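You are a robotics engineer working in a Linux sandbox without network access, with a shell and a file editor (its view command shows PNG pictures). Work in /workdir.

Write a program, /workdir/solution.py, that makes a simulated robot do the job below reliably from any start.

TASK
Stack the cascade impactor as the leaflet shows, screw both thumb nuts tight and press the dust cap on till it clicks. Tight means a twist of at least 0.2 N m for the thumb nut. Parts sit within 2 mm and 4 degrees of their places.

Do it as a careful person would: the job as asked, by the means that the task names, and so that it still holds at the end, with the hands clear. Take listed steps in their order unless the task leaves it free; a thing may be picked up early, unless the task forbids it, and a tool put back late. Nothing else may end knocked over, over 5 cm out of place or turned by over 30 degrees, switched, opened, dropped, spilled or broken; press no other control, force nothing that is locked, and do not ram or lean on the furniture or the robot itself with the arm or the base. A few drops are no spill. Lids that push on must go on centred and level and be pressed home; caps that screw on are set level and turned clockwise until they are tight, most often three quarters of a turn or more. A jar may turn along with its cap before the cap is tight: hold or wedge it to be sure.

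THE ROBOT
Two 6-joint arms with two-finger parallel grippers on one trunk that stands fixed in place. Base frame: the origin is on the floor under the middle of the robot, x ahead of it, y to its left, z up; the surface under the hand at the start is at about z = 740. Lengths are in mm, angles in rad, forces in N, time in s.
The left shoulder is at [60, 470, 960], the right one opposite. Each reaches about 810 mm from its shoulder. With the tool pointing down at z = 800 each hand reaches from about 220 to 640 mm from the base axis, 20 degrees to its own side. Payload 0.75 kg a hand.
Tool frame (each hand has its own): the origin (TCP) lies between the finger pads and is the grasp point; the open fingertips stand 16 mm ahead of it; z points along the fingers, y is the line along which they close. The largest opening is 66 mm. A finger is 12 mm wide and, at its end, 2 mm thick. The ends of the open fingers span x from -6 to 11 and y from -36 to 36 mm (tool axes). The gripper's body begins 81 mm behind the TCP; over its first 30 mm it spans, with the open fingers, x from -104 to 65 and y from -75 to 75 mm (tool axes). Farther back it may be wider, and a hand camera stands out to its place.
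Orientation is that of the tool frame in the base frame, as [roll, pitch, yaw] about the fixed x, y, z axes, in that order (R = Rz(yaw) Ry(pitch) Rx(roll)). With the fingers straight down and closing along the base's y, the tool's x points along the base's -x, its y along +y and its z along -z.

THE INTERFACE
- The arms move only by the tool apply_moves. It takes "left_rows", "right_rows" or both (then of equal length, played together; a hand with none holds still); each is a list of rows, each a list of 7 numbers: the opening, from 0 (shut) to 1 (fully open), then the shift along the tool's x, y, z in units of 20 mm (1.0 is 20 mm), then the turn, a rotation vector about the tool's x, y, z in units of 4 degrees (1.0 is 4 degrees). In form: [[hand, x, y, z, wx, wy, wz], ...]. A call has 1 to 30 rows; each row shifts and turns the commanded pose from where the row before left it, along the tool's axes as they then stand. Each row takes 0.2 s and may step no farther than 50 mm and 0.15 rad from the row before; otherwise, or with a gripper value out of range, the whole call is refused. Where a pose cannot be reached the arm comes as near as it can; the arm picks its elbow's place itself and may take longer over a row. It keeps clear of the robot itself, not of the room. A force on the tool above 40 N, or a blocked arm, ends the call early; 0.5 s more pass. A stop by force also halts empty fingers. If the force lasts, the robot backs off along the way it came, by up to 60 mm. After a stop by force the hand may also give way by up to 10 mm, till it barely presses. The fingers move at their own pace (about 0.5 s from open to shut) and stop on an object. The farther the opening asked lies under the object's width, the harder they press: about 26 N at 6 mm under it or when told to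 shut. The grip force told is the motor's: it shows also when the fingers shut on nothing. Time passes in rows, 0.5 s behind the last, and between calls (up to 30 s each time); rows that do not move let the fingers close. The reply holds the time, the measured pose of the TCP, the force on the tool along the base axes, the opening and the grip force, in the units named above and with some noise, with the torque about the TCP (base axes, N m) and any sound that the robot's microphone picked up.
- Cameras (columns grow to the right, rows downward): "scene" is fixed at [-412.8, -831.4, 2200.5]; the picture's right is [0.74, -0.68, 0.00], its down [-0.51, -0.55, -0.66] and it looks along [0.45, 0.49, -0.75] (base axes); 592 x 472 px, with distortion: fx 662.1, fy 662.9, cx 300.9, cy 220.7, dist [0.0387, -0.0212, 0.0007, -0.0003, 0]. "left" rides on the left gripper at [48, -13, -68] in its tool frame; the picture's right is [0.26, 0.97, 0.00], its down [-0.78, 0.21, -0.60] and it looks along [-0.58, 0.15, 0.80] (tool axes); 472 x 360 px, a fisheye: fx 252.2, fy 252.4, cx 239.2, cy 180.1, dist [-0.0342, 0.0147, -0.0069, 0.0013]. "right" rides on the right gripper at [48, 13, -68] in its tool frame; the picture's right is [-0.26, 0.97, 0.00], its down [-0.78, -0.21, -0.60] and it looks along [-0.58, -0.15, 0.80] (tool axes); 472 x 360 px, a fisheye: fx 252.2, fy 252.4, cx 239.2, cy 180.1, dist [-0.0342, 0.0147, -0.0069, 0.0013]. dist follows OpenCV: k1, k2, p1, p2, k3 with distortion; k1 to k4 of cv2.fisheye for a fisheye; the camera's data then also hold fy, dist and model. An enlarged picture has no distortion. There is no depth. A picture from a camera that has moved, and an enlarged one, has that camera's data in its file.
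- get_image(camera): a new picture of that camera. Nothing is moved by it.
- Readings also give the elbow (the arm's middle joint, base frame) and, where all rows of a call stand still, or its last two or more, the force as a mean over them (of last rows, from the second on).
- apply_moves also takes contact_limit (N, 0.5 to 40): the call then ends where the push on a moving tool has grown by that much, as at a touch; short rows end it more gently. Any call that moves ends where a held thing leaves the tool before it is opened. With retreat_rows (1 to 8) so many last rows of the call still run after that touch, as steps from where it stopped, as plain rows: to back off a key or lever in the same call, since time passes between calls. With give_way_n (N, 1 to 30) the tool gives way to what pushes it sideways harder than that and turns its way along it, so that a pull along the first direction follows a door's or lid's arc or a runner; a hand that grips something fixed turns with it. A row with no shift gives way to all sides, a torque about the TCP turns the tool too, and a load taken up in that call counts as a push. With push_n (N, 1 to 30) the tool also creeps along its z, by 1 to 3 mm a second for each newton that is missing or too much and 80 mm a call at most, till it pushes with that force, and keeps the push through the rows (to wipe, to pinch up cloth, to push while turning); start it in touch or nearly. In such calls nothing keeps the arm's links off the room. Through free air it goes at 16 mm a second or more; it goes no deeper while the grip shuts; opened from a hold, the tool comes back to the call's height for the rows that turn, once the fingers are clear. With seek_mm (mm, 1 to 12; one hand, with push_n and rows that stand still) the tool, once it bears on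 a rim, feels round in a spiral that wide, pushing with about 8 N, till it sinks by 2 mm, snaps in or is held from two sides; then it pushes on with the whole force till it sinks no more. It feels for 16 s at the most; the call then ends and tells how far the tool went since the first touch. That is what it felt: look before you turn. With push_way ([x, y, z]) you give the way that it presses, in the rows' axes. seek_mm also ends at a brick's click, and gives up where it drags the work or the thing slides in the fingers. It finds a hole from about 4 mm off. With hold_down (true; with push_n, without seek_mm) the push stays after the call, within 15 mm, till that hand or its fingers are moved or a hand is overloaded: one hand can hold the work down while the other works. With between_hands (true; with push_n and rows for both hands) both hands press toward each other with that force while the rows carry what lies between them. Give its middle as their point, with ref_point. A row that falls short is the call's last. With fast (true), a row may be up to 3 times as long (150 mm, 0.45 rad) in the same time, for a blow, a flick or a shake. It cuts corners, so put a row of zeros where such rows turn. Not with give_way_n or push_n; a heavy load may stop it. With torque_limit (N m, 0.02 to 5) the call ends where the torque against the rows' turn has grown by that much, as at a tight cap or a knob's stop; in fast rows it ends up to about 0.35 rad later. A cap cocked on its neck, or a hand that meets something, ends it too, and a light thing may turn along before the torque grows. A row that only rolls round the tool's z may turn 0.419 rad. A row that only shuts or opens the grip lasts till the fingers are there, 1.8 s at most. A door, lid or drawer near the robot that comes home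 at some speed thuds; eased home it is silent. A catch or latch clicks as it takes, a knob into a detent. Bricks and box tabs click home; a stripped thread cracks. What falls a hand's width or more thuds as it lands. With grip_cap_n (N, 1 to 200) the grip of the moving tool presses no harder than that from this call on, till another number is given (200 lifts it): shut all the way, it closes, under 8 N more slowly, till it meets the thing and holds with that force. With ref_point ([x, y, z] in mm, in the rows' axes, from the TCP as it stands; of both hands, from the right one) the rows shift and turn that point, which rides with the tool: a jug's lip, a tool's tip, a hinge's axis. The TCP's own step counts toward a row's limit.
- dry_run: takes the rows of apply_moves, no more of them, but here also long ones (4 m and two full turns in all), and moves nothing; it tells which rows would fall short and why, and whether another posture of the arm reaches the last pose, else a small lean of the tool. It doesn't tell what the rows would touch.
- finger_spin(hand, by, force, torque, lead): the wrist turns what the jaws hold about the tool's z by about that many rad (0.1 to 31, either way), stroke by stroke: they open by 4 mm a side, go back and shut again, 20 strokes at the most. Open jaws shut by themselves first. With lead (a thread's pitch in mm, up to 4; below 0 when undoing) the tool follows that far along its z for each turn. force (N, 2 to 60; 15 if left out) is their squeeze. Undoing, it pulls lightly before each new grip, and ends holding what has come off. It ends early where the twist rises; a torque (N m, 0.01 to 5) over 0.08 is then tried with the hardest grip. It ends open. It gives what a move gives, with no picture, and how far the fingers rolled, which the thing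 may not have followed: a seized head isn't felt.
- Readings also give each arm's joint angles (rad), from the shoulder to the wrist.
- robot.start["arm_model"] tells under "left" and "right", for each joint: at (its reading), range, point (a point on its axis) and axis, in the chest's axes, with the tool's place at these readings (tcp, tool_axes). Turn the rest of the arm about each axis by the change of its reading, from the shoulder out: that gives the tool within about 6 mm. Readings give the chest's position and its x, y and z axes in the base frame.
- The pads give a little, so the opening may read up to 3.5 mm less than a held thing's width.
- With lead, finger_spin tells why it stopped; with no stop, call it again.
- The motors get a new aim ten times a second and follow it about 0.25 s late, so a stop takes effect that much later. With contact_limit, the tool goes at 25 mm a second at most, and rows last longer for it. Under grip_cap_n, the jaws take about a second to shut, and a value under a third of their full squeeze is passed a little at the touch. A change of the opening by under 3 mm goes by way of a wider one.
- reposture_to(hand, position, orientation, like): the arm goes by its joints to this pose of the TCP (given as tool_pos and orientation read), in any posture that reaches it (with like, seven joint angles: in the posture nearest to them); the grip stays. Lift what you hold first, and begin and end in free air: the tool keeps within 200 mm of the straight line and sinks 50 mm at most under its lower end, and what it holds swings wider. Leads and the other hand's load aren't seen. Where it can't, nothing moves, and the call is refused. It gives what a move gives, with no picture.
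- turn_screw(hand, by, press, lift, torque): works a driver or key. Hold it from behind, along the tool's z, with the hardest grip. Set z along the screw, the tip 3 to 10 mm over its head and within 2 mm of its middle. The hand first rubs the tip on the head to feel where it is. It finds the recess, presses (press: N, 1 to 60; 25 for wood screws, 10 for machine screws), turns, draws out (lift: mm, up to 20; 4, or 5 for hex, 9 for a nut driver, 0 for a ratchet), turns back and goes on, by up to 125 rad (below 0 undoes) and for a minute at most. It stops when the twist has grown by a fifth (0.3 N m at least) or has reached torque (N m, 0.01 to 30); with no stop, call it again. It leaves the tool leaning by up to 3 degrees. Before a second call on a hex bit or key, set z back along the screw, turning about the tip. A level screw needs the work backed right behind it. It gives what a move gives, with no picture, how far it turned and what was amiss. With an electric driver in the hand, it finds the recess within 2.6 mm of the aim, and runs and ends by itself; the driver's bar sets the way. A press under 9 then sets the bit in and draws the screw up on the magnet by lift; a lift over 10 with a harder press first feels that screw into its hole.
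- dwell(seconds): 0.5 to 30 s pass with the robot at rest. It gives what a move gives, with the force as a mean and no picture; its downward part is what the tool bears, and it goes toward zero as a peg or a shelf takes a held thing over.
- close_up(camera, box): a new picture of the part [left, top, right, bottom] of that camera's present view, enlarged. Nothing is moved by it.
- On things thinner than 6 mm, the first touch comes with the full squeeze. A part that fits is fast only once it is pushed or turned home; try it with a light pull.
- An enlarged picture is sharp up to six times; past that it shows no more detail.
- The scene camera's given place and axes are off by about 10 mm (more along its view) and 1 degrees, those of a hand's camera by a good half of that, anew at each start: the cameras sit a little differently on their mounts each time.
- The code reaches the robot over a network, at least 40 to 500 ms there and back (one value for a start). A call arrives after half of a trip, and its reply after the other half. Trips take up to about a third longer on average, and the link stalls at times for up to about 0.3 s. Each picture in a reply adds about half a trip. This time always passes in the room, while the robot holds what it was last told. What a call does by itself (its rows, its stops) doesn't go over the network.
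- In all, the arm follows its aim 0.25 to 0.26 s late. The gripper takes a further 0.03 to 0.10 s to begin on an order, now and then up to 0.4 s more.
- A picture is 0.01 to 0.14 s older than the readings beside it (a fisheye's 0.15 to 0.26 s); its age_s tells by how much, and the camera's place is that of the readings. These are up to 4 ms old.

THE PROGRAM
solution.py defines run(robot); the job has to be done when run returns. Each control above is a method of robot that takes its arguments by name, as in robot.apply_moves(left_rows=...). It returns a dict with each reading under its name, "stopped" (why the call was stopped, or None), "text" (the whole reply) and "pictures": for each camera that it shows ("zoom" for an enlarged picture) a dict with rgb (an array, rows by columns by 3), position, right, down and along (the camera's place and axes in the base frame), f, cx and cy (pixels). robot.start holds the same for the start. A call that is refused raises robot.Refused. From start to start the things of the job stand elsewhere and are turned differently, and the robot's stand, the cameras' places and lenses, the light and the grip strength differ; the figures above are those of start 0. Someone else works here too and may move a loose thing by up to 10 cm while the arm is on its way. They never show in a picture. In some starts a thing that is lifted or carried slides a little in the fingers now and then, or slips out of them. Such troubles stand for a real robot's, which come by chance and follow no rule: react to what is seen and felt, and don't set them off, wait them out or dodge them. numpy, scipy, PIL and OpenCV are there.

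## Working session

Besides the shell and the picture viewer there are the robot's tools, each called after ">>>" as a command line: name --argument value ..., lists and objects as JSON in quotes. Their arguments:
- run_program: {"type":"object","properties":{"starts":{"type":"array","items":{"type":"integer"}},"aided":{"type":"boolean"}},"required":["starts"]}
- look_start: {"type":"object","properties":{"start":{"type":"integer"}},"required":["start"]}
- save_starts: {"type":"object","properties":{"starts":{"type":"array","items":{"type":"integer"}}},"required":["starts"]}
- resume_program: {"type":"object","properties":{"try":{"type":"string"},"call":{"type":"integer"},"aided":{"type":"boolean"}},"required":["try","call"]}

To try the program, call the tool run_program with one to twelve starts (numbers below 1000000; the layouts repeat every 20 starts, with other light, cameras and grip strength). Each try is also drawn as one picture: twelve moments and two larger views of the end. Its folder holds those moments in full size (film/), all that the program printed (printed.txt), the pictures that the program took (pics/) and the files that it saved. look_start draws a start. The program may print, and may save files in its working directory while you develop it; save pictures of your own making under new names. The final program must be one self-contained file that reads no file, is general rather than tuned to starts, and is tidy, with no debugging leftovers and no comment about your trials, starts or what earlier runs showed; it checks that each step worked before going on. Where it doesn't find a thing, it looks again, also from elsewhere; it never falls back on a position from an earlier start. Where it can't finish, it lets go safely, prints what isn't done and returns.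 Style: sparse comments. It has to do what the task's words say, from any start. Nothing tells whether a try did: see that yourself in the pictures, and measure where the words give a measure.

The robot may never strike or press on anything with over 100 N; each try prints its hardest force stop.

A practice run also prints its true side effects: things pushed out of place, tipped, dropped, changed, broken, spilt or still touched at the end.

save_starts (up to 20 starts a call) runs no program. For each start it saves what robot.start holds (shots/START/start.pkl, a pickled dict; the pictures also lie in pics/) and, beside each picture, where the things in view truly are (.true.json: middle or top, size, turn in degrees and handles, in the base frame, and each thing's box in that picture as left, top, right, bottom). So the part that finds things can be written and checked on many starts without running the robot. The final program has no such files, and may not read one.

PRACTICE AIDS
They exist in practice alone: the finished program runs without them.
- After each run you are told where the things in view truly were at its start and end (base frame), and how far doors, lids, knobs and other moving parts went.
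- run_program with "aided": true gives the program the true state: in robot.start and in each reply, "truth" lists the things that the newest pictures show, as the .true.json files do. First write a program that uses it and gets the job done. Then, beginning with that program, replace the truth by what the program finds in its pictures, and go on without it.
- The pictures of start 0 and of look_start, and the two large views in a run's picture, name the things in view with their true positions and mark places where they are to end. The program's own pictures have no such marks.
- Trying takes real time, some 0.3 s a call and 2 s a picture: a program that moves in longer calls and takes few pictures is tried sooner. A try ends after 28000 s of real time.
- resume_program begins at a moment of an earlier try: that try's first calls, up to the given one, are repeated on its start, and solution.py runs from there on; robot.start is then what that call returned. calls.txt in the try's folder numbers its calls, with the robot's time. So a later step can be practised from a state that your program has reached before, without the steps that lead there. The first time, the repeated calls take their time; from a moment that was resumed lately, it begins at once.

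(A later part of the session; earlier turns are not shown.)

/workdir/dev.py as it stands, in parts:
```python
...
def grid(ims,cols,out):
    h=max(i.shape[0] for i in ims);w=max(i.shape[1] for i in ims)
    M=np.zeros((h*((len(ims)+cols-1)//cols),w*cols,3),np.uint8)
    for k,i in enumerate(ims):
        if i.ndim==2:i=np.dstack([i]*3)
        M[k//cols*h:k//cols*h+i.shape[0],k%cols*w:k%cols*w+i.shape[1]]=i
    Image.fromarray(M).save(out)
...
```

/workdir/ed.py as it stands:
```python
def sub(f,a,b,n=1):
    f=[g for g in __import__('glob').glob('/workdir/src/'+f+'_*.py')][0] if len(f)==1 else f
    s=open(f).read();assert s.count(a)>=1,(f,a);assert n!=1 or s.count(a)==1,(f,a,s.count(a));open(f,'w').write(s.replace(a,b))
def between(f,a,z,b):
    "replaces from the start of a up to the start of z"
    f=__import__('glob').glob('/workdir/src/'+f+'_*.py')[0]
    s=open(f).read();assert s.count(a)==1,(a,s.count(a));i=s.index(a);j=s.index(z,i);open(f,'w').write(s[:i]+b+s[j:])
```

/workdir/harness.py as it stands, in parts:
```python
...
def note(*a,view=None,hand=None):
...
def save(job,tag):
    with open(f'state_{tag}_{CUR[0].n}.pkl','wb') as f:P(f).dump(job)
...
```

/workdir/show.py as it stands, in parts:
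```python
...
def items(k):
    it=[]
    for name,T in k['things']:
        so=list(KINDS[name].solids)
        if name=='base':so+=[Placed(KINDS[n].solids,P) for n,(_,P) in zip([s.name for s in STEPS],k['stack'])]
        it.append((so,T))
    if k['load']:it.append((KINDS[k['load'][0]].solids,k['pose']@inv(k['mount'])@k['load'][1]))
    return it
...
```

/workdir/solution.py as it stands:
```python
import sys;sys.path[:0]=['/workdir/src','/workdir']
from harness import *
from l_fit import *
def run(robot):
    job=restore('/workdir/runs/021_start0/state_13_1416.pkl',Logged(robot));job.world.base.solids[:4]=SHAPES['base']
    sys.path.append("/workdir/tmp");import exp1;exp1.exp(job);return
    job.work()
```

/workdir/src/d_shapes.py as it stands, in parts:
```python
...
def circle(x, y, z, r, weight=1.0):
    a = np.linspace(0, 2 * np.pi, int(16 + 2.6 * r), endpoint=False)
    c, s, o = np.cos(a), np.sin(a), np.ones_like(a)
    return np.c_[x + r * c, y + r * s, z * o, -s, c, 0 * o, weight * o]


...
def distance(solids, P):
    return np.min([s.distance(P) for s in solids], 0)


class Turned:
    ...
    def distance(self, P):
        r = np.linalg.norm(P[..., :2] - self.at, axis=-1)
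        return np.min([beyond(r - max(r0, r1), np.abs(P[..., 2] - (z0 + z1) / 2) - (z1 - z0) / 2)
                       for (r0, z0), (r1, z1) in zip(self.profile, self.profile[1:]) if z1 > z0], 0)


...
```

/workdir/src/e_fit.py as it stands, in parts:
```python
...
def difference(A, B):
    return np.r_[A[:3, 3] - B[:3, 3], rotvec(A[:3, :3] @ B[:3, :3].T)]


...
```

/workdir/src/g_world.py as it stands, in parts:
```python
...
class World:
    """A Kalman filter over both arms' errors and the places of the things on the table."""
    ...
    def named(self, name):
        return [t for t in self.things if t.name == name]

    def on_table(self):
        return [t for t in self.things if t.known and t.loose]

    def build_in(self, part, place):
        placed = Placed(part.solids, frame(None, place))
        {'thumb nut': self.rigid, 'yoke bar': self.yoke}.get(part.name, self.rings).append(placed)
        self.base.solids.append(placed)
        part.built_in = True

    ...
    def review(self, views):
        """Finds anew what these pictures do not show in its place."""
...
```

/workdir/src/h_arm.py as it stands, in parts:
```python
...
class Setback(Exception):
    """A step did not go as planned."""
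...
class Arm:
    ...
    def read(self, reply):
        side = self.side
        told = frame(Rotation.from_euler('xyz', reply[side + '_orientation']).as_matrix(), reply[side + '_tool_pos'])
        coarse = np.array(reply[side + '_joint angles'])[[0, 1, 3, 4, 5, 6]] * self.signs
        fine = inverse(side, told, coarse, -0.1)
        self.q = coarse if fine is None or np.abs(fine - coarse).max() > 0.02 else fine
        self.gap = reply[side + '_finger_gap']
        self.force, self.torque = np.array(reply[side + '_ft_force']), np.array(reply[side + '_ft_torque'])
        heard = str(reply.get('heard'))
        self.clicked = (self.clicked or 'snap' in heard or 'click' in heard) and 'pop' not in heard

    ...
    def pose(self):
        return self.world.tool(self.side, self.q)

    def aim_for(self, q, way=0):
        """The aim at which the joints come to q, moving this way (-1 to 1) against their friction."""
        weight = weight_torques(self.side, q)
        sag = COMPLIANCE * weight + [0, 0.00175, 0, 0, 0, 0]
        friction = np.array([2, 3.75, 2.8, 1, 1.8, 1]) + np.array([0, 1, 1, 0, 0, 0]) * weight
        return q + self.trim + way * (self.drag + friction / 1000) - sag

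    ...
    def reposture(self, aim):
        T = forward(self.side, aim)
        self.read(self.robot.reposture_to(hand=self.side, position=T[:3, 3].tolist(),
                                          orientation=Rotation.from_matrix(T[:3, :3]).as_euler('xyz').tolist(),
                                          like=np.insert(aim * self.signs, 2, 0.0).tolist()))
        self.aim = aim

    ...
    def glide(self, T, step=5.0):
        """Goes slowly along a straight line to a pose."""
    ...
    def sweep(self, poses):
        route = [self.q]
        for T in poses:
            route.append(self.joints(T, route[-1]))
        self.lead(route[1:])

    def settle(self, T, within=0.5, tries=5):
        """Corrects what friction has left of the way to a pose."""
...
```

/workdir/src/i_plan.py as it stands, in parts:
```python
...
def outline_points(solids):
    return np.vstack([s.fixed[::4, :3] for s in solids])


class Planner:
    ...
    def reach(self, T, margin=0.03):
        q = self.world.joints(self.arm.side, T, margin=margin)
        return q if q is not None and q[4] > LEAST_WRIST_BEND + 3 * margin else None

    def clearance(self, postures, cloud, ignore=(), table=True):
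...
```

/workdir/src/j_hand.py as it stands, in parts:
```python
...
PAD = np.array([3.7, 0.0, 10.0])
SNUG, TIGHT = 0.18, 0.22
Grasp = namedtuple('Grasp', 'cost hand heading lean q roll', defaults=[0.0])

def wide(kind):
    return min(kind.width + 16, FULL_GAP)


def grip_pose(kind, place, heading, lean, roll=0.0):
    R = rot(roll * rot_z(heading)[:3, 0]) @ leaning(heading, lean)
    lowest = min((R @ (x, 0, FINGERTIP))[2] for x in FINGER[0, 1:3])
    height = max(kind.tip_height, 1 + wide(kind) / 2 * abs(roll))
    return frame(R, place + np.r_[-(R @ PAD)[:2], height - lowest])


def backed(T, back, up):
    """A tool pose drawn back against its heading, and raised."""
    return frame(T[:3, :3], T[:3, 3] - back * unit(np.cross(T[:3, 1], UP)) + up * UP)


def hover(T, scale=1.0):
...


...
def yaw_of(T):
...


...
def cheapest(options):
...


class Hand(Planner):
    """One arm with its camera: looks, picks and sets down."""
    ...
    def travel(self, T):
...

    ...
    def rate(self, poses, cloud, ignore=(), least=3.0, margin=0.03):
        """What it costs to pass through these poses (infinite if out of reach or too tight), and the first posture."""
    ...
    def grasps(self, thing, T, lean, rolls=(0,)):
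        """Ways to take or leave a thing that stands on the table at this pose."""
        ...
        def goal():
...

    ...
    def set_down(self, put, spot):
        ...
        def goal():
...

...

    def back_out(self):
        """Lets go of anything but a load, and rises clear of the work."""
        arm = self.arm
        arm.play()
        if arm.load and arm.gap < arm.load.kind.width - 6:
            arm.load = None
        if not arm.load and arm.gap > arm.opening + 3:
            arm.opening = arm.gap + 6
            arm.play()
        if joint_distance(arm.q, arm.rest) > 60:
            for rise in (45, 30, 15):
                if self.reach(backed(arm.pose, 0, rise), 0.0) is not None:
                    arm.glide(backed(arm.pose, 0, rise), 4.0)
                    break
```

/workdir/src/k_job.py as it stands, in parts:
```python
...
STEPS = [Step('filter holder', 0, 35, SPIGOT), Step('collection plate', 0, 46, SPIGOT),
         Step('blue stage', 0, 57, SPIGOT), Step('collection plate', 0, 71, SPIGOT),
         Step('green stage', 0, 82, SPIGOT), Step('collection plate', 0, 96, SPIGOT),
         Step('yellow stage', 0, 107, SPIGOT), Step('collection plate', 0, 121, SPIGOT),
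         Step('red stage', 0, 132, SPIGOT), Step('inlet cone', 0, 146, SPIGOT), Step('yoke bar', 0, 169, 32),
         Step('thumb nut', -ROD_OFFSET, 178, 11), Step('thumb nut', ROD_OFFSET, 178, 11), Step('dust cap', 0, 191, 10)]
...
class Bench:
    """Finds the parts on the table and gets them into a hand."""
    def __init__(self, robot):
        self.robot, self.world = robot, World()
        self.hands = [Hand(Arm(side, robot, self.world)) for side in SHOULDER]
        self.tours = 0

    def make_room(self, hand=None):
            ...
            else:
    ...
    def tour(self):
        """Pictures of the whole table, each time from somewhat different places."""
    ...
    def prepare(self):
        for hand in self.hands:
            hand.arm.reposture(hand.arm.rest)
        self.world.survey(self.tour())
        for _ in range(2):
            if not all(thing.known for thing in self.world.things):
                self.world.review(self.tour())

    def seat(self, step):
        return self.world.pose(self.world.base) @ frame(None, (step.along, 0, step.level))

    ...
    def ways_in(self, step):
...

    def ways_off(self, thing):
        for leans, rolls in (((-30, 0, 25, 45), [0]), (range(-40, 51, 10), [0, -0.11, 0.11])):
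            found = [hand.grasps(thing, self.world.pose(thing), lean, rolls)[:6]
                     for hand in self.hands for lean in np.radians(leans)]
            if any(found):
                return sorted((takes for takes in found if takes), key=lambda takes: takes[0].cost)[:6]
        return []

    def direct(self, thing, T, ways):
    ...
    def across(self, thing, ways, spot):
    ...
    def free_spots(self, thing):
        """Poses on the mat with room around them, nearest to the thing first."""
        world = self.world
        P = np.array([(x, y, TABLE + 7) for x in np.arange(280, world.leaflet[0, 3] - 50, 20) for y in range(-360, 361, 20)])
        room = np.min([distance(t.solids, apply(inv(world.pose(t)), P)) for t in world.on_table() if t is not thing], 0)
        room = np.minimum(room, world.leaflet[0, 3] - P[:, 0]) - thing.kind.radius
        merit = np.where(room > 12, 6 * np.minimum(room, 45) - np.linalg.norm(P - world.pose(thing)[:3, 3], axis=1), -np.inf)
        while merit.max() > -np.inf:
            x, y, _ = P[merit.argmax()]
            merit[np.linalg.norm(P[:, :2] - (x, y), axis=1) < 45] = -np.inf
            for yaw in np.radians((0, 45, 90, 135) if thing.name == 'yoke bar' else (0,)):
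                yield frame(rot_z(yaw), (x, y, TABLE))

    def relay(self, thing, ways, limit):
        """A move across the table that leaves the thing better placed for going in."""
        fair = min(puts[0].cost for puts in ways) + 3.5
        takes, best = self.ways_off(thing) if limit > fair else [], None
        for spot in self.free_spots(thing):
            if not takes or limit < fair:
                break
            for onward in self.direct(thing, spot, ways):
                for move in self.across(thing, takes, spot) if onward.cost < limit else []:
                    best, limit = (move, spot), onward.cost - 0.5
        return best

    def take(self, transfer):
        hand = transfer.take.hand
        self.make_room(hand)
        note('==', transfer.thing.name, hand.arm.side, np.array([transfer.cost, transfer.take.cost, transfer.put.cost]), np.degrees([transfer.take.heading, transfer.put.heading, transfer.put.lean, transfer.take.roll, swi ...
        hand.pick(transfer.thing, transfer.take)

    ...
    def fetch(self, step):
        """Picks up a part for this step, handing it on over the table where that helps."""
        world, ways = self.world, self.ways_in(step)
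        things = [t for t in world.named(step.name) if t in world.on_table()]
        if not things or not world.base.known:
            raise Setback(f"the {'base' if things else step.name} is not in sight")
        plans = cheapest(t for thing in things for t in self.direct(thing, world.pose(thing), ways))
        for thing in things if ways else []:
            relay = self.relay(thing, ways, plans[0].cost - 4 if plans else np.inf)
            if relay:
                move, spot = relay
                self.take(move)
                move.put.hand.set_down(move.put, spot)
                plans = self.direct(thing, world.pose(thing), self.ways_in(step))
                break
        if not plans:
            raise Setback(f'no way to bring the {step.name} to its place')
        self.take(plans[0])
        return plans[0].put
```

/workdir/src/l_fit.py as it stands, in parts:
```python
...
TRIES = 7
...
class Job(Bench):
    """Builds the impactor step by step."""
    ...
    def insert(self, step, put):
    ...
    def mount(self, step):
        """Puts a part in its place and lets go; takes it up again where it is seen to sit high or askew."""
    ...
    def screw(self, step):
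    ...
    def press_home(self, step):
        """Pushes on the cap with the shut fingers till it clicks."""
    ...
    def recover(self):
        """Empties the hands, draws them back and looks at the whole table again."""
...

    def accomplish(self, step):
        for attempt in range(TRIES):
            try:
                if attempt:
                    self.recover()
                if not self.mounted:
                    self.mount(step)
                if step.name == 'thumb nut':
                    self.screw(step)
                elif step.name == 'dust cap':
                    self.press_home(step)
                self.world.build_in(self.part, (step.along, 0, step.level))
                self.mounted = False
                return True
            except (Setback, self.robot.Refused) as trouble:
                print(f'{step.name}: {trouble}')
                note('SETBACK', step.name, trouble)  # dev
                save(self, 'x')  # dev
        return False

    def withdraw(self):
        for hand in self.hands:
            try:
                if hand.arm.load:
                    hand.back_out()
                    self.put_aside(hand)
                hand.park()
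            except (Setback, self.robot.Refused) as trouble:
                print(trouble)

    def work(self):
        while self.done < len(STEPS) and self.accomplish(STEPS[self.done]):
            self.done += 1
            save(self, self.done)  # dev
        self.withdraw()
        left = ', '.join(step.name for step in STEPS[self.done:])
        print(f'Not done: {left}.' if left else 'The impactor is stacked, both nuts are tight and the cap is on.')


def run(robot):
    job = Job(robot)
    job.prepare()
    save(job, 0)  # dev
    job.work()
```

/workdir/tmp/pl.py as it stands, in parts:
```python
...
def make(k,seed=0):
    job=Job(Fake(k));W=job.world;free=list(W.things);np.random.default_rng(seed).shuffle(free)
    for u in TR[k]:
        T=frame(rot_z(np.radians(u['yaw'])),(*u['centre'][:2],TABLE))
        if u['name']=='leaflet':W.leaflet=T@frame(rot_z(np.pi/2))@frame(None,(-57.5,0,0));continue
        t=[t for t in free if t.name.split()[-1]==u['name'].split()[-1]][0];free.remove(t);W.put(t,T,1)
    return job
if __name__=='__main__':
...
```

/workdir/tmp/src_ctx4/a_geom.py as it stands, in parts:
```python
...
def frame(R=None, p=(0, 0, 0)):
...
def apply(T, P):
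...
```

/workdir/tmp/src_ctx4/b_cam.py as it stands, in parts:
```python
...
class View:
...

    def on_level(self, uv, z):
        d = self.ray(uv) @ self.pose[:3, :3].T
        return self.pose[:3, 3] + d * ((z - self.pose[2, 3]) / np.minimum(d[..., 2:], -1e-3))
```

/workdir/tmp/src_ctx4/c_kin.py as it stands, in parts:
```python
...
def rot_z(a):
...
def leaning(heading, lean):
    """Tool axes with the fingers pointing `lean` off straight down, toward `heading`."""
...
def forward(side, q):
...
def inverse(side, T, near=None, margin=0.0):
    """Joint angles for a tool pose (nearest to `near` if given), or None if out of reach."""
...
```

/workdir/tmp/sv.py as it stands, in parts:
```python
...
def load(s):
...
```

View /workdir/tmp/a.png

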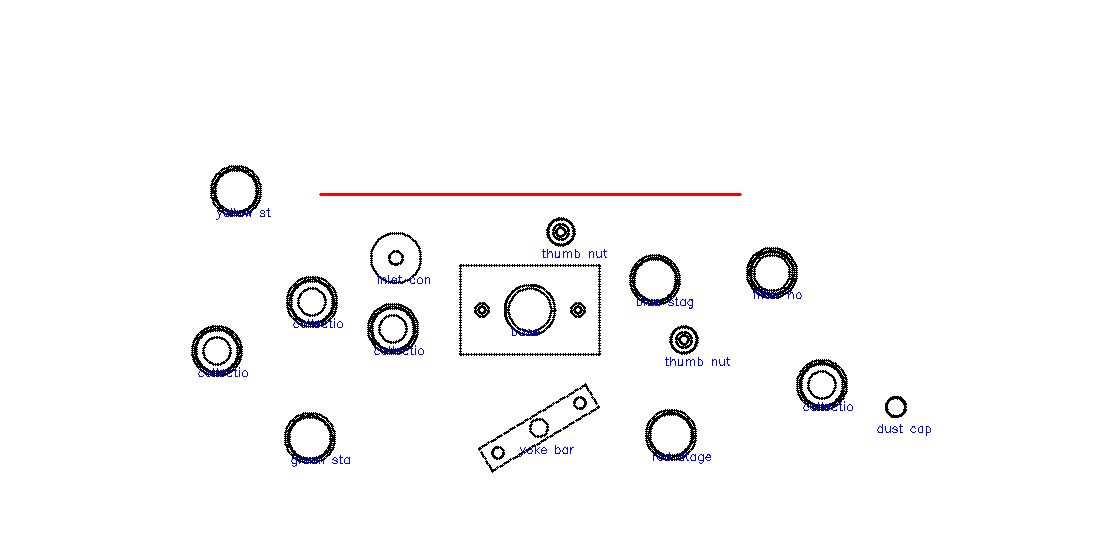

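```bash
cd /workdir && export OMP_NUM_THREADS=1 && cat > tmp/l13.py <<'E'
import sys;sys.path[:0]=['/workdir','/workdir/tmp']
from pl import *
job=make(13);W=job.world
nut=max(W.named('thumb nut'),key=lambda t:W.x[t.slot][0])
def scan():
    out=[]
    for hand in job.hands:
        cloud=hand.cloud(wide(nut.kind))
        for h,l,r in itertools.product(range(-180,180,5),range(-50,66,5),(0,-.11,.11)):
            G=grip_pose(nut.kind,W.pose(nut)[:3,3],np.radians(h),np.radians(l),r);q=hand.reach(G)
            if q is None:continue
            c=hand.clearance([q],cloud,[nut],table=False)
            if c>-3:out.append((round(c,1),hand.arm.side,h,l,r,round(hand.rate([hover(G,1.3),G,backed(G,0,36)],cloud,[nut],0.1)[0],1),round(q[4],2)))
    for o in sorted(out,reverse=True)[:8]:print(*o)
    print([o for o in sorted(out,reverse=True) if o[4]==0][:2])
if sys.argv[1]=='1':
  for step in STEPS[:11]:
    t=[t for t in W.named(step.name) if t.loose][0];t.loose=False;W.build_in(t,(0,0,step.level))
scan()
E
(python tmp/l13.py 0 > tmp/o1 2>&1 & python tmp/l13.py 1 > tmp/o2 2>&1; wait); cat tmp/o1; echo; cat tmp/o2
```

```text
5.6 right -145 -15 -0.11 3.3 0.91
4.8 right -145 -20 -0.11 4.2 0.74
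1.6 right -140 -10 0 15.1 1.15
0.5 right 35 25 0.11 inf 0.61
0.2 right 40 25 0.11 inf 0.62
-0.2 right 50 20 0 inf 0.81
-0.3 right 45 20 0 inf 0.81
-0.3 right -145 -25 -0.11 inf 0.59
[(np.float64(1.6), 'right', -140, -10, 0, np.float64(15.1), np.float64(1.15)), (np.float64(-0.2), 'right', 50, 20, 0, inf, np.float64(0.81))]

-0.1 right 60 65 0.11 inf 0.6
-0.6 right 55 65 0.11 inf 0.58
-0.7 right -120 -35 0 inf 0.36
-1.4 right 60 55 0 inf 0.34
-1.9 right 65 60 0 inf 0.5
-1.9 right 60 60 0 inf 0.46
-2.2 right -120 -30 0 inf 0.49
-2.4 right 55 60 0.11 inf 0.46
[(np.float64(-0.7), 'right', -120, -35, 0, inf, np.float64(0.36)), (np.float64(-1.4), 'right', 60, 55, 0, inf, np.float64(0.34))]
```

```bash
cd /workdir && export OMP_NUM_THREADS=1 && python - <<'E'
import pickle,glob,os
for d in sorted(glob.glob('runs/021*')):
    print(d,round(pickle.load(open(d+'/log.pkl','rb'))['wall']%1e5),round(os.path.getmtime(d+'/log.pkl')%1e5))
E
python -m pyflakes --version; cat > build.py <<'E'
# build.py [dev]: joins src/*.py into one self-contained solution.py
import glob,re,sys,ast
head='''"""Stacks the cascade impactor, screws both thumb nuts tight and presses the dust cap home.

The hand cameras find the parts by colour and refine them by laying edge models over the pictures. One Kalman
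filter holds the parts' places together with the errors of both arms. Each step is checked by sight or touch;
after a setback the robot empties its hands, looks over the table again and repeats the step.
"""
import itertools
from collections import namedtuple
from contextlib import suppress

import cv2
import numpy as np
from scipy.spatial.transform import Rotation
'''
titles=dict(a='Geometry',b='Cameras',c='Kinematics',d='Shapes',e='Edge fitting',f='Colours',g='The world',h='Arm control',i='Collision checks',j='Hands',k='Fetching parts',l='Assembly')
out=head
for f in sorted(glob.glob('/workdir/src/?_*.py')):
    lines=[l for l in open(f).read().split('\n') if not l.rstrip().endswith('# dev') and not re.match(r'(from|import) ',l)]
    out+=f"\n\n# {titles[f.split('/')[-1][0]]}\n\n"+'\n'.join(lines).strip('\n')+'\n'
tree=ast.parse(out);open('/workdir/tmp/built.py','w').write(out)
import builtins,collections
used=collections.Counter(n.id for n in ast.walk(tree) if isinstance(n,ast.Name) and isinstance(n.ctx,ast.Load))
attrs=collections.Counter(n.attr for n in ast.walk(tree) if isinstance(n,ast.Attribute) and isinstance(n.ctx,ast.Load))
defs={n.name for n in ast.walk(tree) if isinstance(n,(ast.FunctionDef,ast.ClassDef))}
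stores={n.id for n in ast.walk(tree) if isinstance(n,ast.Name) and isinstance(n.ctx,ast.Store)}|{n.attr for n in ast.walk(tree) if isinstance(n,ast.Attribute) and isinstance(n.ctx,ast.Store)}
print('unused:',sorted(n for n in defs|stores if not used[n] and not attrs[n] and n not in('_','run','__init__')))
g={};exec(compile(out,'solution','exec'),g)
import dis,types
def walk(c):
    for i in dis.get_instructions(c):
        if i.opname=='LOAD_GLOBAL' and i.argval not in g and not hasattr(builtins,i.argval):print('UNDEFINED',c.co_name,i.argval)
    loads={i.argval for i in dis.get_instructions(c) if 'LOAD' in i.opname and isinstance(i.argval,str)}|{x for i in dis.get_instructions(c) if 'FAST' in i.opname and isinstance(i.argval,tuple) for x in i.argval}
    for v in c.co_varnames:
        if v not in loads and v not in c.co_cellvars and v[0] not in '_.' and v not in('self','eye','P','D','reach'):print('unused local',c.co_name,v)
    for k in c.co_consts:
        if isinstance(k,types.CodeType):walk(k)
walk(compile(out,'solution','exec'))
print(out.count('\n'),'lines; long:',[i+1 for i,l in enumerate(out.split('\n')) if len(l)>130])
if 'install' in sys.argv:open('/workdir/solution.py','w').write(out)
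E
python build.py
```

```text
runs/021_start0 46801 50243
runs/021_start1 46801 48551
runs/021_start2 46827 47920
runs/021_start3 46829 48112
runs/021_start4 46799 48877
runs/021_start6 46802 49029
unused: ['on_level']
1825 lines; long: [766, 1472]
python3.13: No module named pyflakes
```

```bash
cd /workdir && export OMP_NUM_THREADS=1 && python - <<'E'
from ed import *
sub('b','''
    def on_level(self, uv, z):
        d = self.ray(uv) @ self.pose[:3, :3].T
        return self.pose[:3, 3] + d * ((z - self.pose[2, 3]) / np.minimum(d[..., 2:], -1e-3))
''','')
E
cat > tmp/mock.py <<'E'
# control-flow test with an ideal robot and perfect sight, on true layouts with random arm errors
import sys;sys.path[:0]=['/workdir','/workdir/tmp']
from pl import *
import l_fit,j_hand,g_world,k_job
LOG=[]
for m in (l_fit,j_hand,g_world,k_job):m.note=lambda *a,**k:LOG.append(a)
l_fit.save=lambda *a:None
class V:
    carried=[];blockers=[]
    def fit(s,so,T,*a,**k):return Fit(T,np.eye(6),np.zeros(6),.8,1,100)
def look(s,*f):
    s.view=V();s.view.side,s.view.q=s.arm.side,s.arm.q;s.arm.robot.pics+=1;return True
Hand.look=look
def bf(s,t,e):
    j=s.arm.robot.job;st=STEPS[j.done]
    return inv(s.arm.pose)@j.seat(st)@frame(None,(0,0,max(7-s.arm.robot.turn*.2,0)*('nut' in st.name)))
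Hand.between_fingers=bf
World.review=lambda s,v:None;Bench.tour=lambda s:[]
class Robot:
    Refused=KeyError
    def __init__(s,job):
        s.job=job;s.T={h.arm.side:forward(h.arm.side,h.arm.q) for h in job.hands};s.turn=0;s.t=0;s.pics=0;s.low=99
    def reply(s,side,gap):
        arm=s.job.hands[side=='right'].arm;q=inverse(side,s.T[side],arm.aim,-.2);q=q+(q+arm.trim-arm.aim_for(q));T=forward(side,q)
        st=STEPS[min(s.job.done,13)];w=KINDS[st.name].width
        w=next((k for k in (w,50,27,26,20) if abs(gap+10-k)<.1),0)
        if 'nut' in st.name and s.job.mounted:s.turn+=bool(w)*abs(difference(T,forward(side,arm.q))[5])
        else:s.turn=0
        return {side+'_orientation':Rotation.from_matrix(T[:3,:3]).as_euler('xyz'),side+'_tool_pos':T[:3,3],side+'_joint angles':np.insert(q*arm.signs,2,0),
          side+'_finger_gap':max(gap,w-1),side+'_ft_force':[0,0,15],side+'_ft_torque':[0,0,.4*(s.turn>36 and w>0)],'heard':'snap','stopped':None}
    def apply_moves(s,**k):
        (key,rows),=k.items();side=key[:-5];assert len(rows)<=30
        for r in rows:s.T[side]=s.T[side]@frame(rot(np.array(r[4:])*ROW_TURN),np.array(r[1:4])*20)
        s.t+=.2*len(rows)+.9
        return s.reply(side,rows[-1][0]*66)
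    def reposture_to(s,hand,position,orientation,like):
        s.T[hand]=frame(Rotation.from_euler('xyz',orientation).as_matrix(),position);s.t+=1.2
        return s.reply(hand,s.job.hands[hand=='right'].arm.opening)
af=Arm.aim_for;Arm.aim_for=lambda s,q,way=0:af(s,q)
for k in map(int,sys.argv[1:]):
    job=make(k%20);R=job.robot=Robot(job);W=job.world;t0=time.time();LOG.clear();g=np.random.default_rng(k)
    if k>=20:
        W.x[:56]=g.normal(size=56)*np.tile(ARM_ERRORS,2)*.6;W.leaflet[:2,3]+=g.normal(size=2)*3
    b0=W.x[W.base.slot].copy()
    for h in job.hands:h.arm.robot=R;h.arm.reposture(h.arm.rest)
    print(k,end=' ');job.work();print('   t',round(R.t),'pics',R.pics,'cpu',round(time.time()-t0),'picks',sum(a[0]=='==' for a in LOG),'sights',sum(a[0]=='sight' for a in LOG),(W.x[W.base.slot]-b0).round(1),flush=True)
E
(python tmp/mock.py 20 21 22 23 24 25 26 27 28 29 > tmp/o1 2>&1 & python tmp/mock.py 30 31 32 34 35 36 37 38 39 > tmp/o2 2>&1; wait); cat tmp/o1 tmp/o2 | sed 's/The impactor is.*/OK/' | paste -sd' ' | sed 's/\] /]\n/g' | cut -c1-400
```

```text
20 OK    t 1324 pics 142 cpu 32 picks 17 sights 50 [0. 0. 0.]
21 OK    t 1184 pics 122 cpu 26 picks 15 sights 50 [0. 0. 0.]
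22 filter holder: no way to bring the filter holder to its place filter holder: no way to bring the filter holder to its place filter holder: no way to bring the filter holder to its place filter holder: no way to bring the filter holder to its place filter holder: no way to bring the filter holder to its place filter holder: no way to bring the filter holder to its place filter holder: no way to 
23 OK    t 1266 pics 137 cpu 33 picks 18 sights 50 [0. 0. 0.]
24 OK    t 1396 pics 151 cpu 23 picks 18 sights 50 [0. 0. 0.]
25 OK    t 1267 pics 130 cpu 18 picks 14 sights 50 [0. 0. 0.]
26 OK    t 1384 pics 144 cpu 16 picks 15 sights 50 [0. 0. 0.]
27 OK    t 1209 pics 126 cpu 22 picks 15 sights 50 [0. 0. 0.]
28 OK    t 1182 pics 117 cpu 28 picks 14 sights 50 [0. 0. 0.]
29 OK    t 1203 pics 122 cpu 31 picks 15 sights 50 [0. 0. 0.]
30 OK    t 1182 pics 121 cpu 21 picks 14 sights 50 [0. 0. 0.]
31 OK    t 1221 pics 127 cpu 29 picks 16 sights 50 [0. 0. 0.]
32 OK    t 1204 pics 132 cpu 22 picks 15 sights 50 [0. 0. 0.]
34 OK    t 1214 pics 126 cpu 32 picks 15 sights 50 [0. 0. 0.]
35 OK    t 1229 pics 126 cpu 26 picks 15 sights 50 [0. 0. 0.]
36 OK    t 1374 pics 147 cpu 41 picks 20 sights 50 [0. 0. 0.]
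37 OK    t 1223 pics 132 cpu 18 picks 15 sights 50 [0. 0. 0.]
38 OK    t 1246 pics 136 cpu 16 picks 14 sights 50 [0. 0. 0.]
39 OK    t 1283 pics 131 cpu 32 picks 16 sights 50 [0. 0. 0.]
```

```bash
cd /workdir && export OMP_NUM_THREADS=1 && cat > tmp/lay.py <<'E'
import sys;sys.path[:0]=['/workdir','/workdir/tmp']
from pl import *
ims=[]
for k in map(int,sys.argv[1:]):
    job=make(k);W=job.world
    im=np.full((480,780,3),255,np.uint8)
    def px(p):return (int(390-p[1]),int(700-p[0]))
    for t in W.things:
        T=W.pose(t)
        for p in apply(T,np.vstack([s.fixed[:,:3] for s in t.solids])):cv2.circle(im,px(p),1,(0,0,0),-1)
        cv2.putText(im,t.name[:6],px(T[:3,3]+[0,20,0]),0,.4,(255,0,0),1)
    cv2.line(im,px(apply(W.leaflet,(0,210,0))),px(apply(W.leaflet,(0,-210,0))),(0,0,255),2);cv2.putText(im,str(k),(10,30),0,1,(0,0,0),2);ims.append(im)
grid(ims,2,'tmp/a.png')
E
python tmp/lay.py 2 3 7 19; python - <<'E'
import sys;sys.path[:0]=['/workdir','/workdir/tmp']
from pl import *
k=22;job=make(2);W=job.world;g=np.random.default_rng(k);W.x[:56]=g.normal(size=56)*np.tile(ARM_ERRORS,2)*.6;W.leaflet[:2,3]+=g.normal(size=2)*3
for w in job.ways_in(STEPS[0]):print('in',w[0].hand.arm.side,np.degrees([w[0].lean,w[0].heading]).round(),round(w[0].cost,1),w[0].q.round(2))
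for w in job.ways_off(W.named('filter holder')[0]):print('off',w[0].hand.arm.side,np.degrees([w[0].lean,w[0].heading,w[0].roll]).round(),round(w[0].cost,1),w[0].q.round(2))
E
```

```text
in left [ 57. -68.] 6.0 [-0.74  0.54  2.23 -2.53  0.57  2.92]
off right [-30.   0.   0.] 0.1 [0.87 0.54 1.85 0.45 1.1  0.55]
off right [  25. -180.    0.] 0.3 [ 0.86  0.54  1.79  0.37  1.11 -2.55]
off right [ 45. 170.   0.] 0.5 [ 0.67  0.74  1.64  0.57  1.37 -2.64]
```

View /workdir/tmp/a.png

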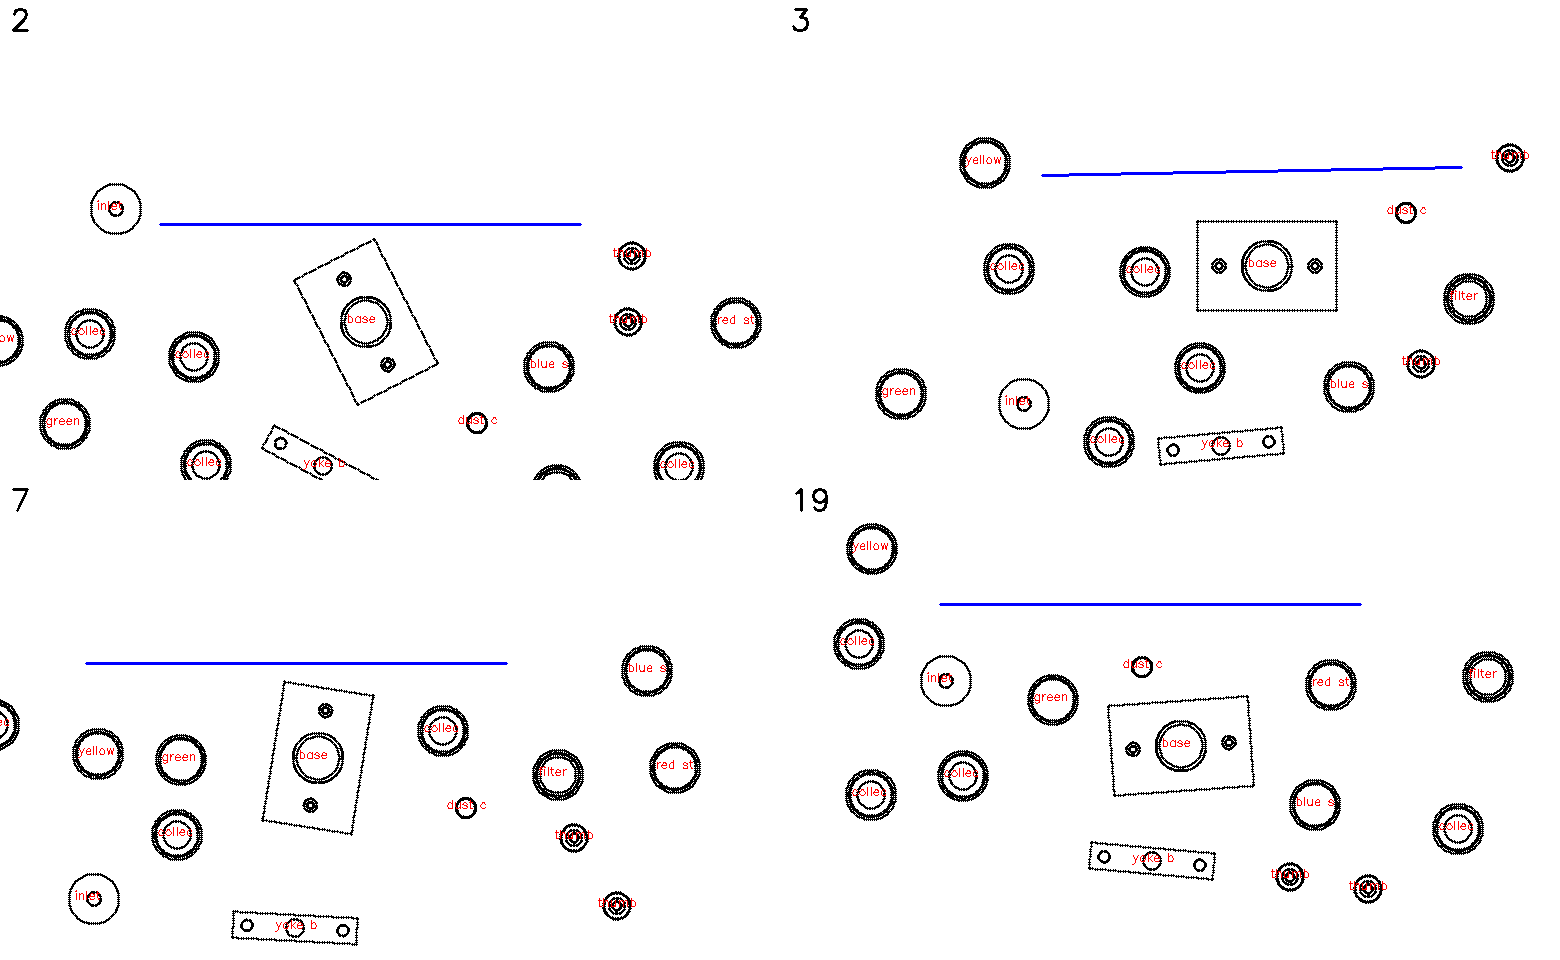

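```bash
cd /workdir && export OMP_NUM_THREADS=1 && python - <<'E'
import sys;sys.path[:0]=['/workdir','/workdir/tmp']
from pl import *
k=22;job=make(2);W=job.world;g=np.random.default_rng(k);W.x[:56]=g.normal(size=56)*np.tile(ARM_ERRORS,2)*.6;W.leaflet[:2,3]+=g.normal(size=2)*3
t=W.named('filter holder')[0];ways=job.ways_in(STEPS[0]);takes=job.ways_off(t)
for s in job.free_spots(t):
    print(s[:2,3],[round(x.cost,1) for x in job.direct(t,s,ways)],[round(x.cost,1) for x in job.across(t,takes,s)],end='; ')
E
```

```text
[ 280. -220.] [] [np.float64(0.6)]; [ 320. -280.] [] [np.float64(0.9)]; [ 400. -100.] [] [np.float64(2.2)]; [ 280. -360.] [] [np.float64(1.1)]; [ 420. -160.] [] [np.float64(3.3)]; [280. -40.] [] [np.float64(2.3)]; [320. 100.] [] [np.float64(6.3)]; [ 420. -300.] [] [np.float64(2.2)]; [420. 160.] [np.float64(9.1)] []; [380. 120.] [np.float64(9.3)] []; [420. 220.] [np.float64(21.9)] []; [280. 240.] [] []; [420. 340.] [np.float64(11.0)] []; 
```

```bash
cd /workdir && export OMP_NUM_THREADS=1 && python - <<'E'
from ed import *
sub('k','''    def ways_off(self, thing):
        for leans, rolls in (((-30, 0, 25, 45), [0]), (range(-40, 51, 10), [0, -0.11, 0.11])):
            found = [hand.grasps(thing, self.world.pose(thing), lean, rolls)[:6]
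                     for hand in self.hands for lean in np.radians(leans)]
''','''    def ways_off(self, thing, T):
        for leans, rolls in (((-30, 0, 25, 45), [0]), (range(-40, 51, 10), [0, -0.11, 0.11])):
            found = [hand.grasps(thing, T, lean, rolls)[:6] for hand in self.hands for lean in np.radians(leans)]
''')
sub('k',"(x, y), axis=1) < 45]","(x, y), axis=1) < 35]")
between('k','    def relay(self','    def take(self','''    def relay(self, thing, ways, limit, twice=True):
        """A move across the table that leaves the thing better placed for these ways on, or the first of two such."""
        fair = min(puts[0].cost for puts in ways) + 3.5
        takes = self.ways_off(thing, self.world.pose(thing)) if limit > fair else []
        best, goals = None, []
        for spot in self.free_spots(thing):
            if not takes or limit < fair:
                break
            for onward in self.direct(thing, spot, ways):
                goals.append((onward.cost, spot))
                for move in self.across(thing, takes, spot) if onward.cost < limit else []:
                    best, limit = (move, spot), onward.cost - 0.5
        if limit == np.inf and goals and twice:
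            beyond_reach = self.ways_off(thing, min(goals, key=lambda goal: goal[0])[1])
            return self.relay(thing, beyond_reach, limit, False) if beyond_reach else None
        return best

    def next_move(self, step, things):
        """A transfer and its spot on the table, which is None where the part can go straight in."""
        ways = self.ways_in(step)
        plans = cheapest(t for thing in things for t in self.direct(thing, self.world.pose(thing), ways))
        for thing in things if ways else []:
            relay = self.relay(thing, ways, plans[0].cost - 4 if plans else np.inf)
            if relay:
                return relay
        return (plans[0], None) if plans else None

    def pushes(self):
        """Ways to push the base by one of its sides into free room, with the pose that it then has."""
        world, base = self.world, self.world.base
        T, slab = world.pose(base), base.solids[0]
        for k in range(4):
            heading = yaw_of(T) + k * np.pi / 2
            way = rot_z(heading)[:, 0]
            after, found = frame(None, SHOVE * way) @ T, []
            room = [slab.distance(apply(inv(after), world.pose(t)[:3, 3])) - t.kind.radius
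                    for t in world.on_table() if t is not base]
            room.append(-apply(inv(world.leaflet) @ after, outline_points([slab]))[:, 0].max())
            for hand, lean in itertools.product(self.hands, np.radians((25, 35, 45, 52)) if min(room) > 8 else []):
                G, cloud = push_pose(T, heading, lean), hand.cloud(PUSH_GAP)
                cost, q = hand.rate([backed(G, 30, 40), backed(G, 10, 0)], cloud)
                found.append(Grasp(cost + hand.rate([G, backed(G, -SHOVE - 10, 0)], cloud, [base])[0], hand, heading, lean, q))
            yield from ((push, after) for push in cheapest(found)[:1])

    def make_way(self, step, things):
        """Pushes the base a little aside where that brings a part within reach."""
        world, base, helpful = self.world, self.world.base, []
        state = world.x.copy()
        for push, after in list(self.pushes()):
            world.x[base.slot][:2] = after[:2, 3]
            found = np.linalg.norm(after[:2, 3] - self.origin) < SHOVE + 8 and self.next_move(step, things)
            helpful += [push._replace(cost=push.cost + found[0].cost)] if found else []
        world.x = state
        if not helpful:
            raise Setback(f'no way to bring the {step.name} to its place')
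        push = cheapest(helpful)[0]
        self.make_room(push.hand)
        push.hand.shove(push)

''')
between('k',"        world, ways = self.world, self.ways_in(step)\n        things","        return plans[0].put","""        world = self.world
        things = [t for t in world.named(step.name) if t in world.on_table()]
        if not things or not world.base.known:
            raise Setback(f"the {'base' if things else step.name} is not in sight")
        for _ in range(5):
            move, spot = self.next_move(step, things) or (None, None)
            if move is None:
                self.make_way(step, things)
                continue
            self.take(move)
            if spot is None:
                return move.put
            move.put.hand.set_down(move.put, spot)
        raise Setback(f'the {step.name} does not get within reach')
""")
sub('k',"        return plans[0].put\n","")
sub('k','''                self.world.review(self.tour())

    def seat''','''                self.world.review(self.tour())
        self.origin = self.world.pose(self.world.base)[:2, 3]

    def seat''')
sub('k',"self.tours = 0","self.tours, self.origin = 0, None")
sub('j','''def backed(T''','''def push_pose(base, heading, lean):
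    """The tool pose at which the fingertips meet the side of the base's slab."""
    R, way = leaning(heading, lean), rot_z(heading)[:, 0]
    half = SHAPES['base'][0].half[np.abs(way @ base[:3, :2]).argmax()]
    return frame(R, base[:3, 3] - half * way + 9 * UP - R @ (FINGER[0, 1], 0, FINGERTIP))


def backed(T''')
sub('j',"SNUG, TIGHT = 0.18, 0.22","SNUG, TIGHT = 0.18, 0.22\nSHOVE, PUSH_GAP = 32.0, 46.0")
sub('j','''    def back_out(self):''','''    def shove(self, push):
        """Slides the base over the table with both fingertips."""
        arm, world, base = self.arm, self.world, self.world.base
        arm.opening = PUSH_GAP
        self.travel(backed(push_pose(world.pose(base), push.heading, push.lean), 30, 40))
        if not self.look(base):
            raise Setback('the base is not where it was')
        G, way = push_pose(world.pose(base), push.heading, push.lean), rot_z(push.heading)[:, 0]
        arm.settle(backed(G, 10, 0), np.array([3.0, 3.0, 1.0]))
        try:
            for ahead in np.arange(0, SHOVE + 10, 3):
                arm.sweep([backed(G, -ahead, 0)])
                note('shove', ahead, difference(arm.pose, G)[:3], arm.force)  # dev
                if difference(arm.pose, G)[:3] @ way > SHOVE - 1.5:
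                    break
        finally:
            world.put(base, frame(None, max(difference(arm.pose, G)[:3] @ way, 0) * way) @ world.pose(base), 3.0)
        arm.glide(backed(arm.pose, 12, 3))
        arm.glide(backed(arm.pose, 18, 37), 7.0)
        if not self.look(base):
            raise Setback('the base is not where it was pushed')

    def back_out(self):''')
sub('/workdir/tmp/pl.py',"    return job","    job.origin=W.pose(W.base)[:2,3]\n    return job")
E
python build.py; (python tmp/mock.py 22 42 62 82 33 53 73 93 113 > tmp/o1 2>&1 & python tmp/mock.py 43 63 83 47 67 87 59 79 99 54 74 > tmp/o2 2>&1; wait); cat tmp/o1 tmp/o2 | uniq | sed 's/The impactor is.*/OK/' | paste -sd' ' | sed 's/\] /]\n/g' | cut -c1-300
python - <<'E'
import pickle,glob,json
from harness import readlog
import os
print(sorted(os.listdir('shots'),key=lambda x:int(x) if x.isdigit() else -1))
E
```

```text
unused: []
1894 lines; long: [762, 1497]
Still running in the background as job /tmp/bash_jobs.1000/92fee4e0aad2 (pid 5839).
```

```bash
cd /workdir && cat tmp/o1 tmp/o2 | uniq | sed 's/The impactor is.*/OK/' | paste -sd' ' | sed 's/\] /]\n/g' | cut -c1-300
```

```text
22 OK    t 1399 pics 147 cpu 42 picks 20 sights 50 [0. 0. 0.]
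42 OK    t 1327 pics 137 cpu 32 picks 18 sights 50 [0. 0. 0.]
62 OK    t 1327 pics 137 cpu 31 picks 18 sights 50 [0. 0. 0.]
82 OK    t 1322 pics 137 cpu 33 picks 18 sights 50 [0. 0. 0.]
33 thumb nut: no way to bring the thumb nut to its place thumb nut: no way to bring the thumb nut to its place Not done: thumb nut, dust cap.    t 864 pics 93 cpu 138 picks 13 sights 46 [0. 0. 0.]
53 thumb nut: no way to bring the thumb nut to its place thumb nut: no way to bring the thumb nut to its place Not done: thumb nut, dust cap.    t 834 pics 88 cpu 164 picks 12 sights 46 [0. 0. 0.]
43 OK    t 1269 pics 137 cpu 32 picks 18 sights 50 [0. 0. 0.]
63 OK    t 1308 pics 146 cpu 31 picks 19 sights 50 [0. 0. 0.]
83 OK    t 1266 pics 137 cpu 35 picks 18 sights 50 [0. 0. 0.]
47 OK    t 1201 pics 126 cpu 20 picks 15 sights 50 [0. 0. 0.]
67 OK    t 1181 pics 122 cpu 21 picks 15 sights 50 [0. 0. 0.]
87 OK    t 1210 pics 126 cpu 20 picks 15 sights 50 [0. 0. 0.]
59 OK    t 1298 pics 131 cpu 30 picks 16 sights 50 [0. 0. 0.]
79 OK    t 1244 pics 126 cpu 24 picks 15 sights 50 [0. 0. 0.]
99 OK    t 1269 pics 126 cpu 24 picks 15 sights 50 [0. 0. 0.]
54 OK    t 1246 pics 131 cpu 37 picks 16 sights 50 [0. 0. 0.]
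74 OK    t 1209 pics 126 cpu 31 picks 15 sights 50 [0. 0. 0.]
```

```bash
kill -- -$(cat /tmp/bash_jobs.1000/92fee4e0aad2/pid); cd /workdir && export OMP_NUM_THREADS=1 && cat > tmp/l13.py <<'E'
import sys;sys.path[:0]=['/workdir','/workdir/tmp']
from pl import *
job=make(13);W=job.world
nut=max(W.named('thumb nut'),key=lambda t:W.x[t.slot][0])
def scan():
    out=[]
    for hand in job.hands:
        cloud=hand.cloud(wide(nut.kind))
        for h,l,r in itertools.product(range(-180,180,5),range(-50,66,5),(0,-.11,.11)):
            G=grip_pose(nut.kind,W.pose(nut)[:3,3],np.radians(h),np.radians(l),r);q=hand.reach(G)
            if q is None:continue
            c=hand.clearance([q],cloud,[nut],table=False)
            if c>0:out.append((round(float(hand.rate([hover(G,1.3),G,backed(G,0,36)],cloud,[nut],0.1)[0]),1),round(float(c),1),hand.arm.side,h,l,r,round(float(q[4]),2)))
    print(len(out),sorted(out)[:4]);print('   ',[o for o in sorted(out) if o[5]==0][:3])
for step in STEPS[:12]:
    t=[t for t in W.named(step.name) if t.loose and t is not nut][0];t.loose=False;W.build_in(t,(step.along,0,step.level))
for p,a in job.pushes():print(p.hand.arm.side,np.degrees([p.heading,p.lean]),p.cost,a[:2,3])
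x=W.x.copy()
for d in eval(sys.argv[1]):
    W.x=x.copy();W.x[W.base.slot][:2]+=d;print(d,len(job.ways_off(nut,W.pose(nut))));scan()
E
(python tmp/l13.py "[(0,32),(0,44)]" > tmp/o1 2>&1 & python tmp/l13.py "[(0,64),(-32,0)]" > tmp/o2 2>&1; wait); cat tmp/o1; echo; tail -6 tmp/o2
```

```text
left [-90.  52.] 1.4304209540735022 [410. -12.]
right [90. 52.] 1.5387111793421957 [410.  52.]
(0, 32) 0
15 [(5.1, 1.7, 'right', 60, 60, 0.11, 0.49), (5.2, 1.7, 'right', 60, 55, 0.11, 0.39), (5.3, 1.7, 'right', 55, 60, 0.11, 0.46), (5.7, 1.7, 'right', 50, 60, 0.11, 0.43)]
    [(inf, 0.1, 'right', -120, -35, 0, 0.36)]
(0, 44) 1
58 [(2.8, 3.4, 'right', 65, 65, -0.11, 0.6), (3.0, 3.4, 'right', 65, 60, -0.11, 0.47), (3.0, 4.2, 'right', -115, -30, 0.11, 0.45), (3.3, 3.0, 'right', 65, 60, 0, 0.5)]
    [(3.3, 3.0, 'right', 65, 60, 0, 0.5), (3.5, 3.0, 'right', 65, 55, 0, 0.39), (4.0, 2.1, 'right', 65, 65, 0, 0.61)]

(0, 64) 1
182 [(0.8, 15.5, 'right', -180, -15, -0.11, 0.97), (1.0, 15.7, 'right', -175, -15, -0.11, 0.95), (1.3, 10.7, 'right', -180, -10, -0.11, 1.09), (1.4, 8.1, 'right', 60, 30, -0.11, 0.46)]
    [(1.6, 8.3, 'right', 50, 30, 0, 0.48), (1.7, 8.4, 'right', 60, 65, 0, 0.58), (1.7, 8.5, 'right', 35, 65, 0, 0.58)]
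(-32, 0) 0
51 [(2.5, 5.2, 'right', 60, 65, 0.11, 0.6), (2.5, 6.8, 'right', -145, -15, -0.11, 0.91), (2.6, 7.7, 'right', -150, -15, -0.11, 0.91), (3.1, 3.7, 'right', 60, 60, 0.11, 0.49)]
    [(3.4, 3.1, 'right', 65, 60, 0, 0.5), (3.6, 3.0, 'right', 65, 55, 0, 0.39), (3.9, 4.3, 'right', 60, 60, 0, 0.46)]
```

```bash
cd /workdir && export OMP_NUM_THREADS=1 && python - <<'E'
from ed import *
sub('j',"SHOVE, PUSH_GAP = 32.0, 46.0","PUSH_GAP = 46.0")
sub('j',"+ 9 * UP - R @","+ 10 * UP - R @")
sub('j',"def shove(self, push):","def shove(self, push, far):")
between('j',"            for ahead in np.arange(0, SHOVE","        finally:",'''            arm.glide(backed(G, -0.7 * far, 0), 2.0)
            lag = 0.7 * far - difference(arm.pose, G)[:3] @ way
            note('shove', difference(arm.pose, G)[:3], arm.force)  # dev
            arm.glide(backed(G, -far - min(lag, 12), 0), 2.0)
            note('shove', difference(arm.pose, G)[:3], arm.force)  # dev
''')
sub('k',"def pushes(self):","def pushes(self, far):")
sub('k',"SHOVE * way","far * way")
sub('k',"-SHOVE - 10","-far - 12")
between('k',"    def make_way","    def take(self",'''    def make_way(self, step, things):
        """Pushes the base aside where that brings a part within reach."""
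        world, base, helpful = self.world, self.world.base, []
        state = world.x.copy()
        for far, push, after in [(far, *option) for far in (45.0, 90.0) for option in self.pushes(far)]:
            world.x[base.slot][:2] = after[:2, 3]
            found = self.next_move(step, things)
            helpful += [(push.cost + found[0].cost + far / 45, push, far)] if found else []
        world.x = state
        if not helpful:
            raise Setback(f'no way to bring the {step.name} to its place')
        _, push, far = min(helpful, key=lambda option: option[0])
        self.make_room(push.hand)
        self.shoves.append((push.heading, world.pose(base)))
        push.hand.shove(push, far)

    def push_back(self):
        while self.shoves:
            heading, before = self.shoves[-1]
            far = difference(self.world.pose(self.world.base), before)[:3] @ rot_z(heading)[:, 0]
            for push, _ in list(self.pushes(far)) if far > 12 else []:
                if np.cos(push.heading - heading) < -0.7:
                    self.make_room(push.hand)
                    push.hand.shove(push, far)
            self.shoves.pop()

''')
sub('k',"        self.origin = self.world.pose(self.world.base)[:2, 3]\n","")
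sub('k',"self.tours, self.origin = 0, None","self.tours, self.shoves = 0, []")
between('l',"    def accomplish","    def withdraw",'''    def assemble(self, step):
        if not self.mounted:
            self.mount(step)
        if step.name == 'thumb nut':
            self.screw(step)
        elif step.name == 'dust cap':
            self.press_home(step)
        self.world.build_in(self.part, (step.along, 0, step.level))
        self.mounted = False

    def persist(self, action, *arguments):
        """Does something, after a setback anew; tells whether it worked."""
        for attempt in range(TRIES):
            try:
                if attempt and self.world.leaflet is not None:
                    self.recover()
                action(*arguments)
                return True
            except (Setback, self.robot.Refused) as trouble:
                print(f'Setback: {trouble}')
                note('SETBACK', trouble)  # dev
                save(self, 'x')  # dev
        return False

''')
s=open('src/l_fit.py').read()
s=s[:s.index('    def work(self):')]+'''    def work(self):
        save(self, 0)  # dev
        while self.done < len(STEPS) and self.persist(self.assemble, STEPS[self.done]):
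            self.done += 1
            save(self, self.done)  # dev
        self.persist(self.push_back)
        self.withdraw()


def run(robot):
    job = Job(robot)
    if job.persist(job.prepare):
        job.work()
    left = ', '.join(step.name for step in STEPS[job.done:])
    print(f'Not done: {left}.' if left else 'The impactor is stacked, both nuts are tight and the cap is on.')
'''
open('src/l_fit.py','w').write(s)
sub('/workdir/tmp/mock.py',"print('   t',","print('done',job.done,'t',")
E
python build.py; (timeout 280 python tmp/mock.py 33 53 22 > tmp/o1 2>&1 & timeout 280 python tmp/mock.py 73 93 113 > tmp/o2 2>&1; wait); cat tmp/o1 tmp/o2 | uniq | cut -c1-300
```

```text
unused: []
1908 lines; long: [762, 1495]
33 done 14 t 1332 pics 131 cpu 63 picks 16 sights 50 [ 0. -0.  0.]
53 done 14 t 1297 pics 126 cpu 66 picks 15 sights 50 [ 0. -0.  0.]
22 done 14 t 1399 pics 147 cpu 45 picks 20 sights 50 [0. 0. 0.]
73 done 14 t 1310 pics 131 cpu 66 picks 16 sights 50 [ 0. -0.  0.]
93 done 14 t 1288 pics 126 cpu 65 picks 15 sights 50 [ 0. -0.  0.]
113 done 14 t 1270 pics 121 cpu 60 picks 14 sights 50 [0. 0. 0.]
```

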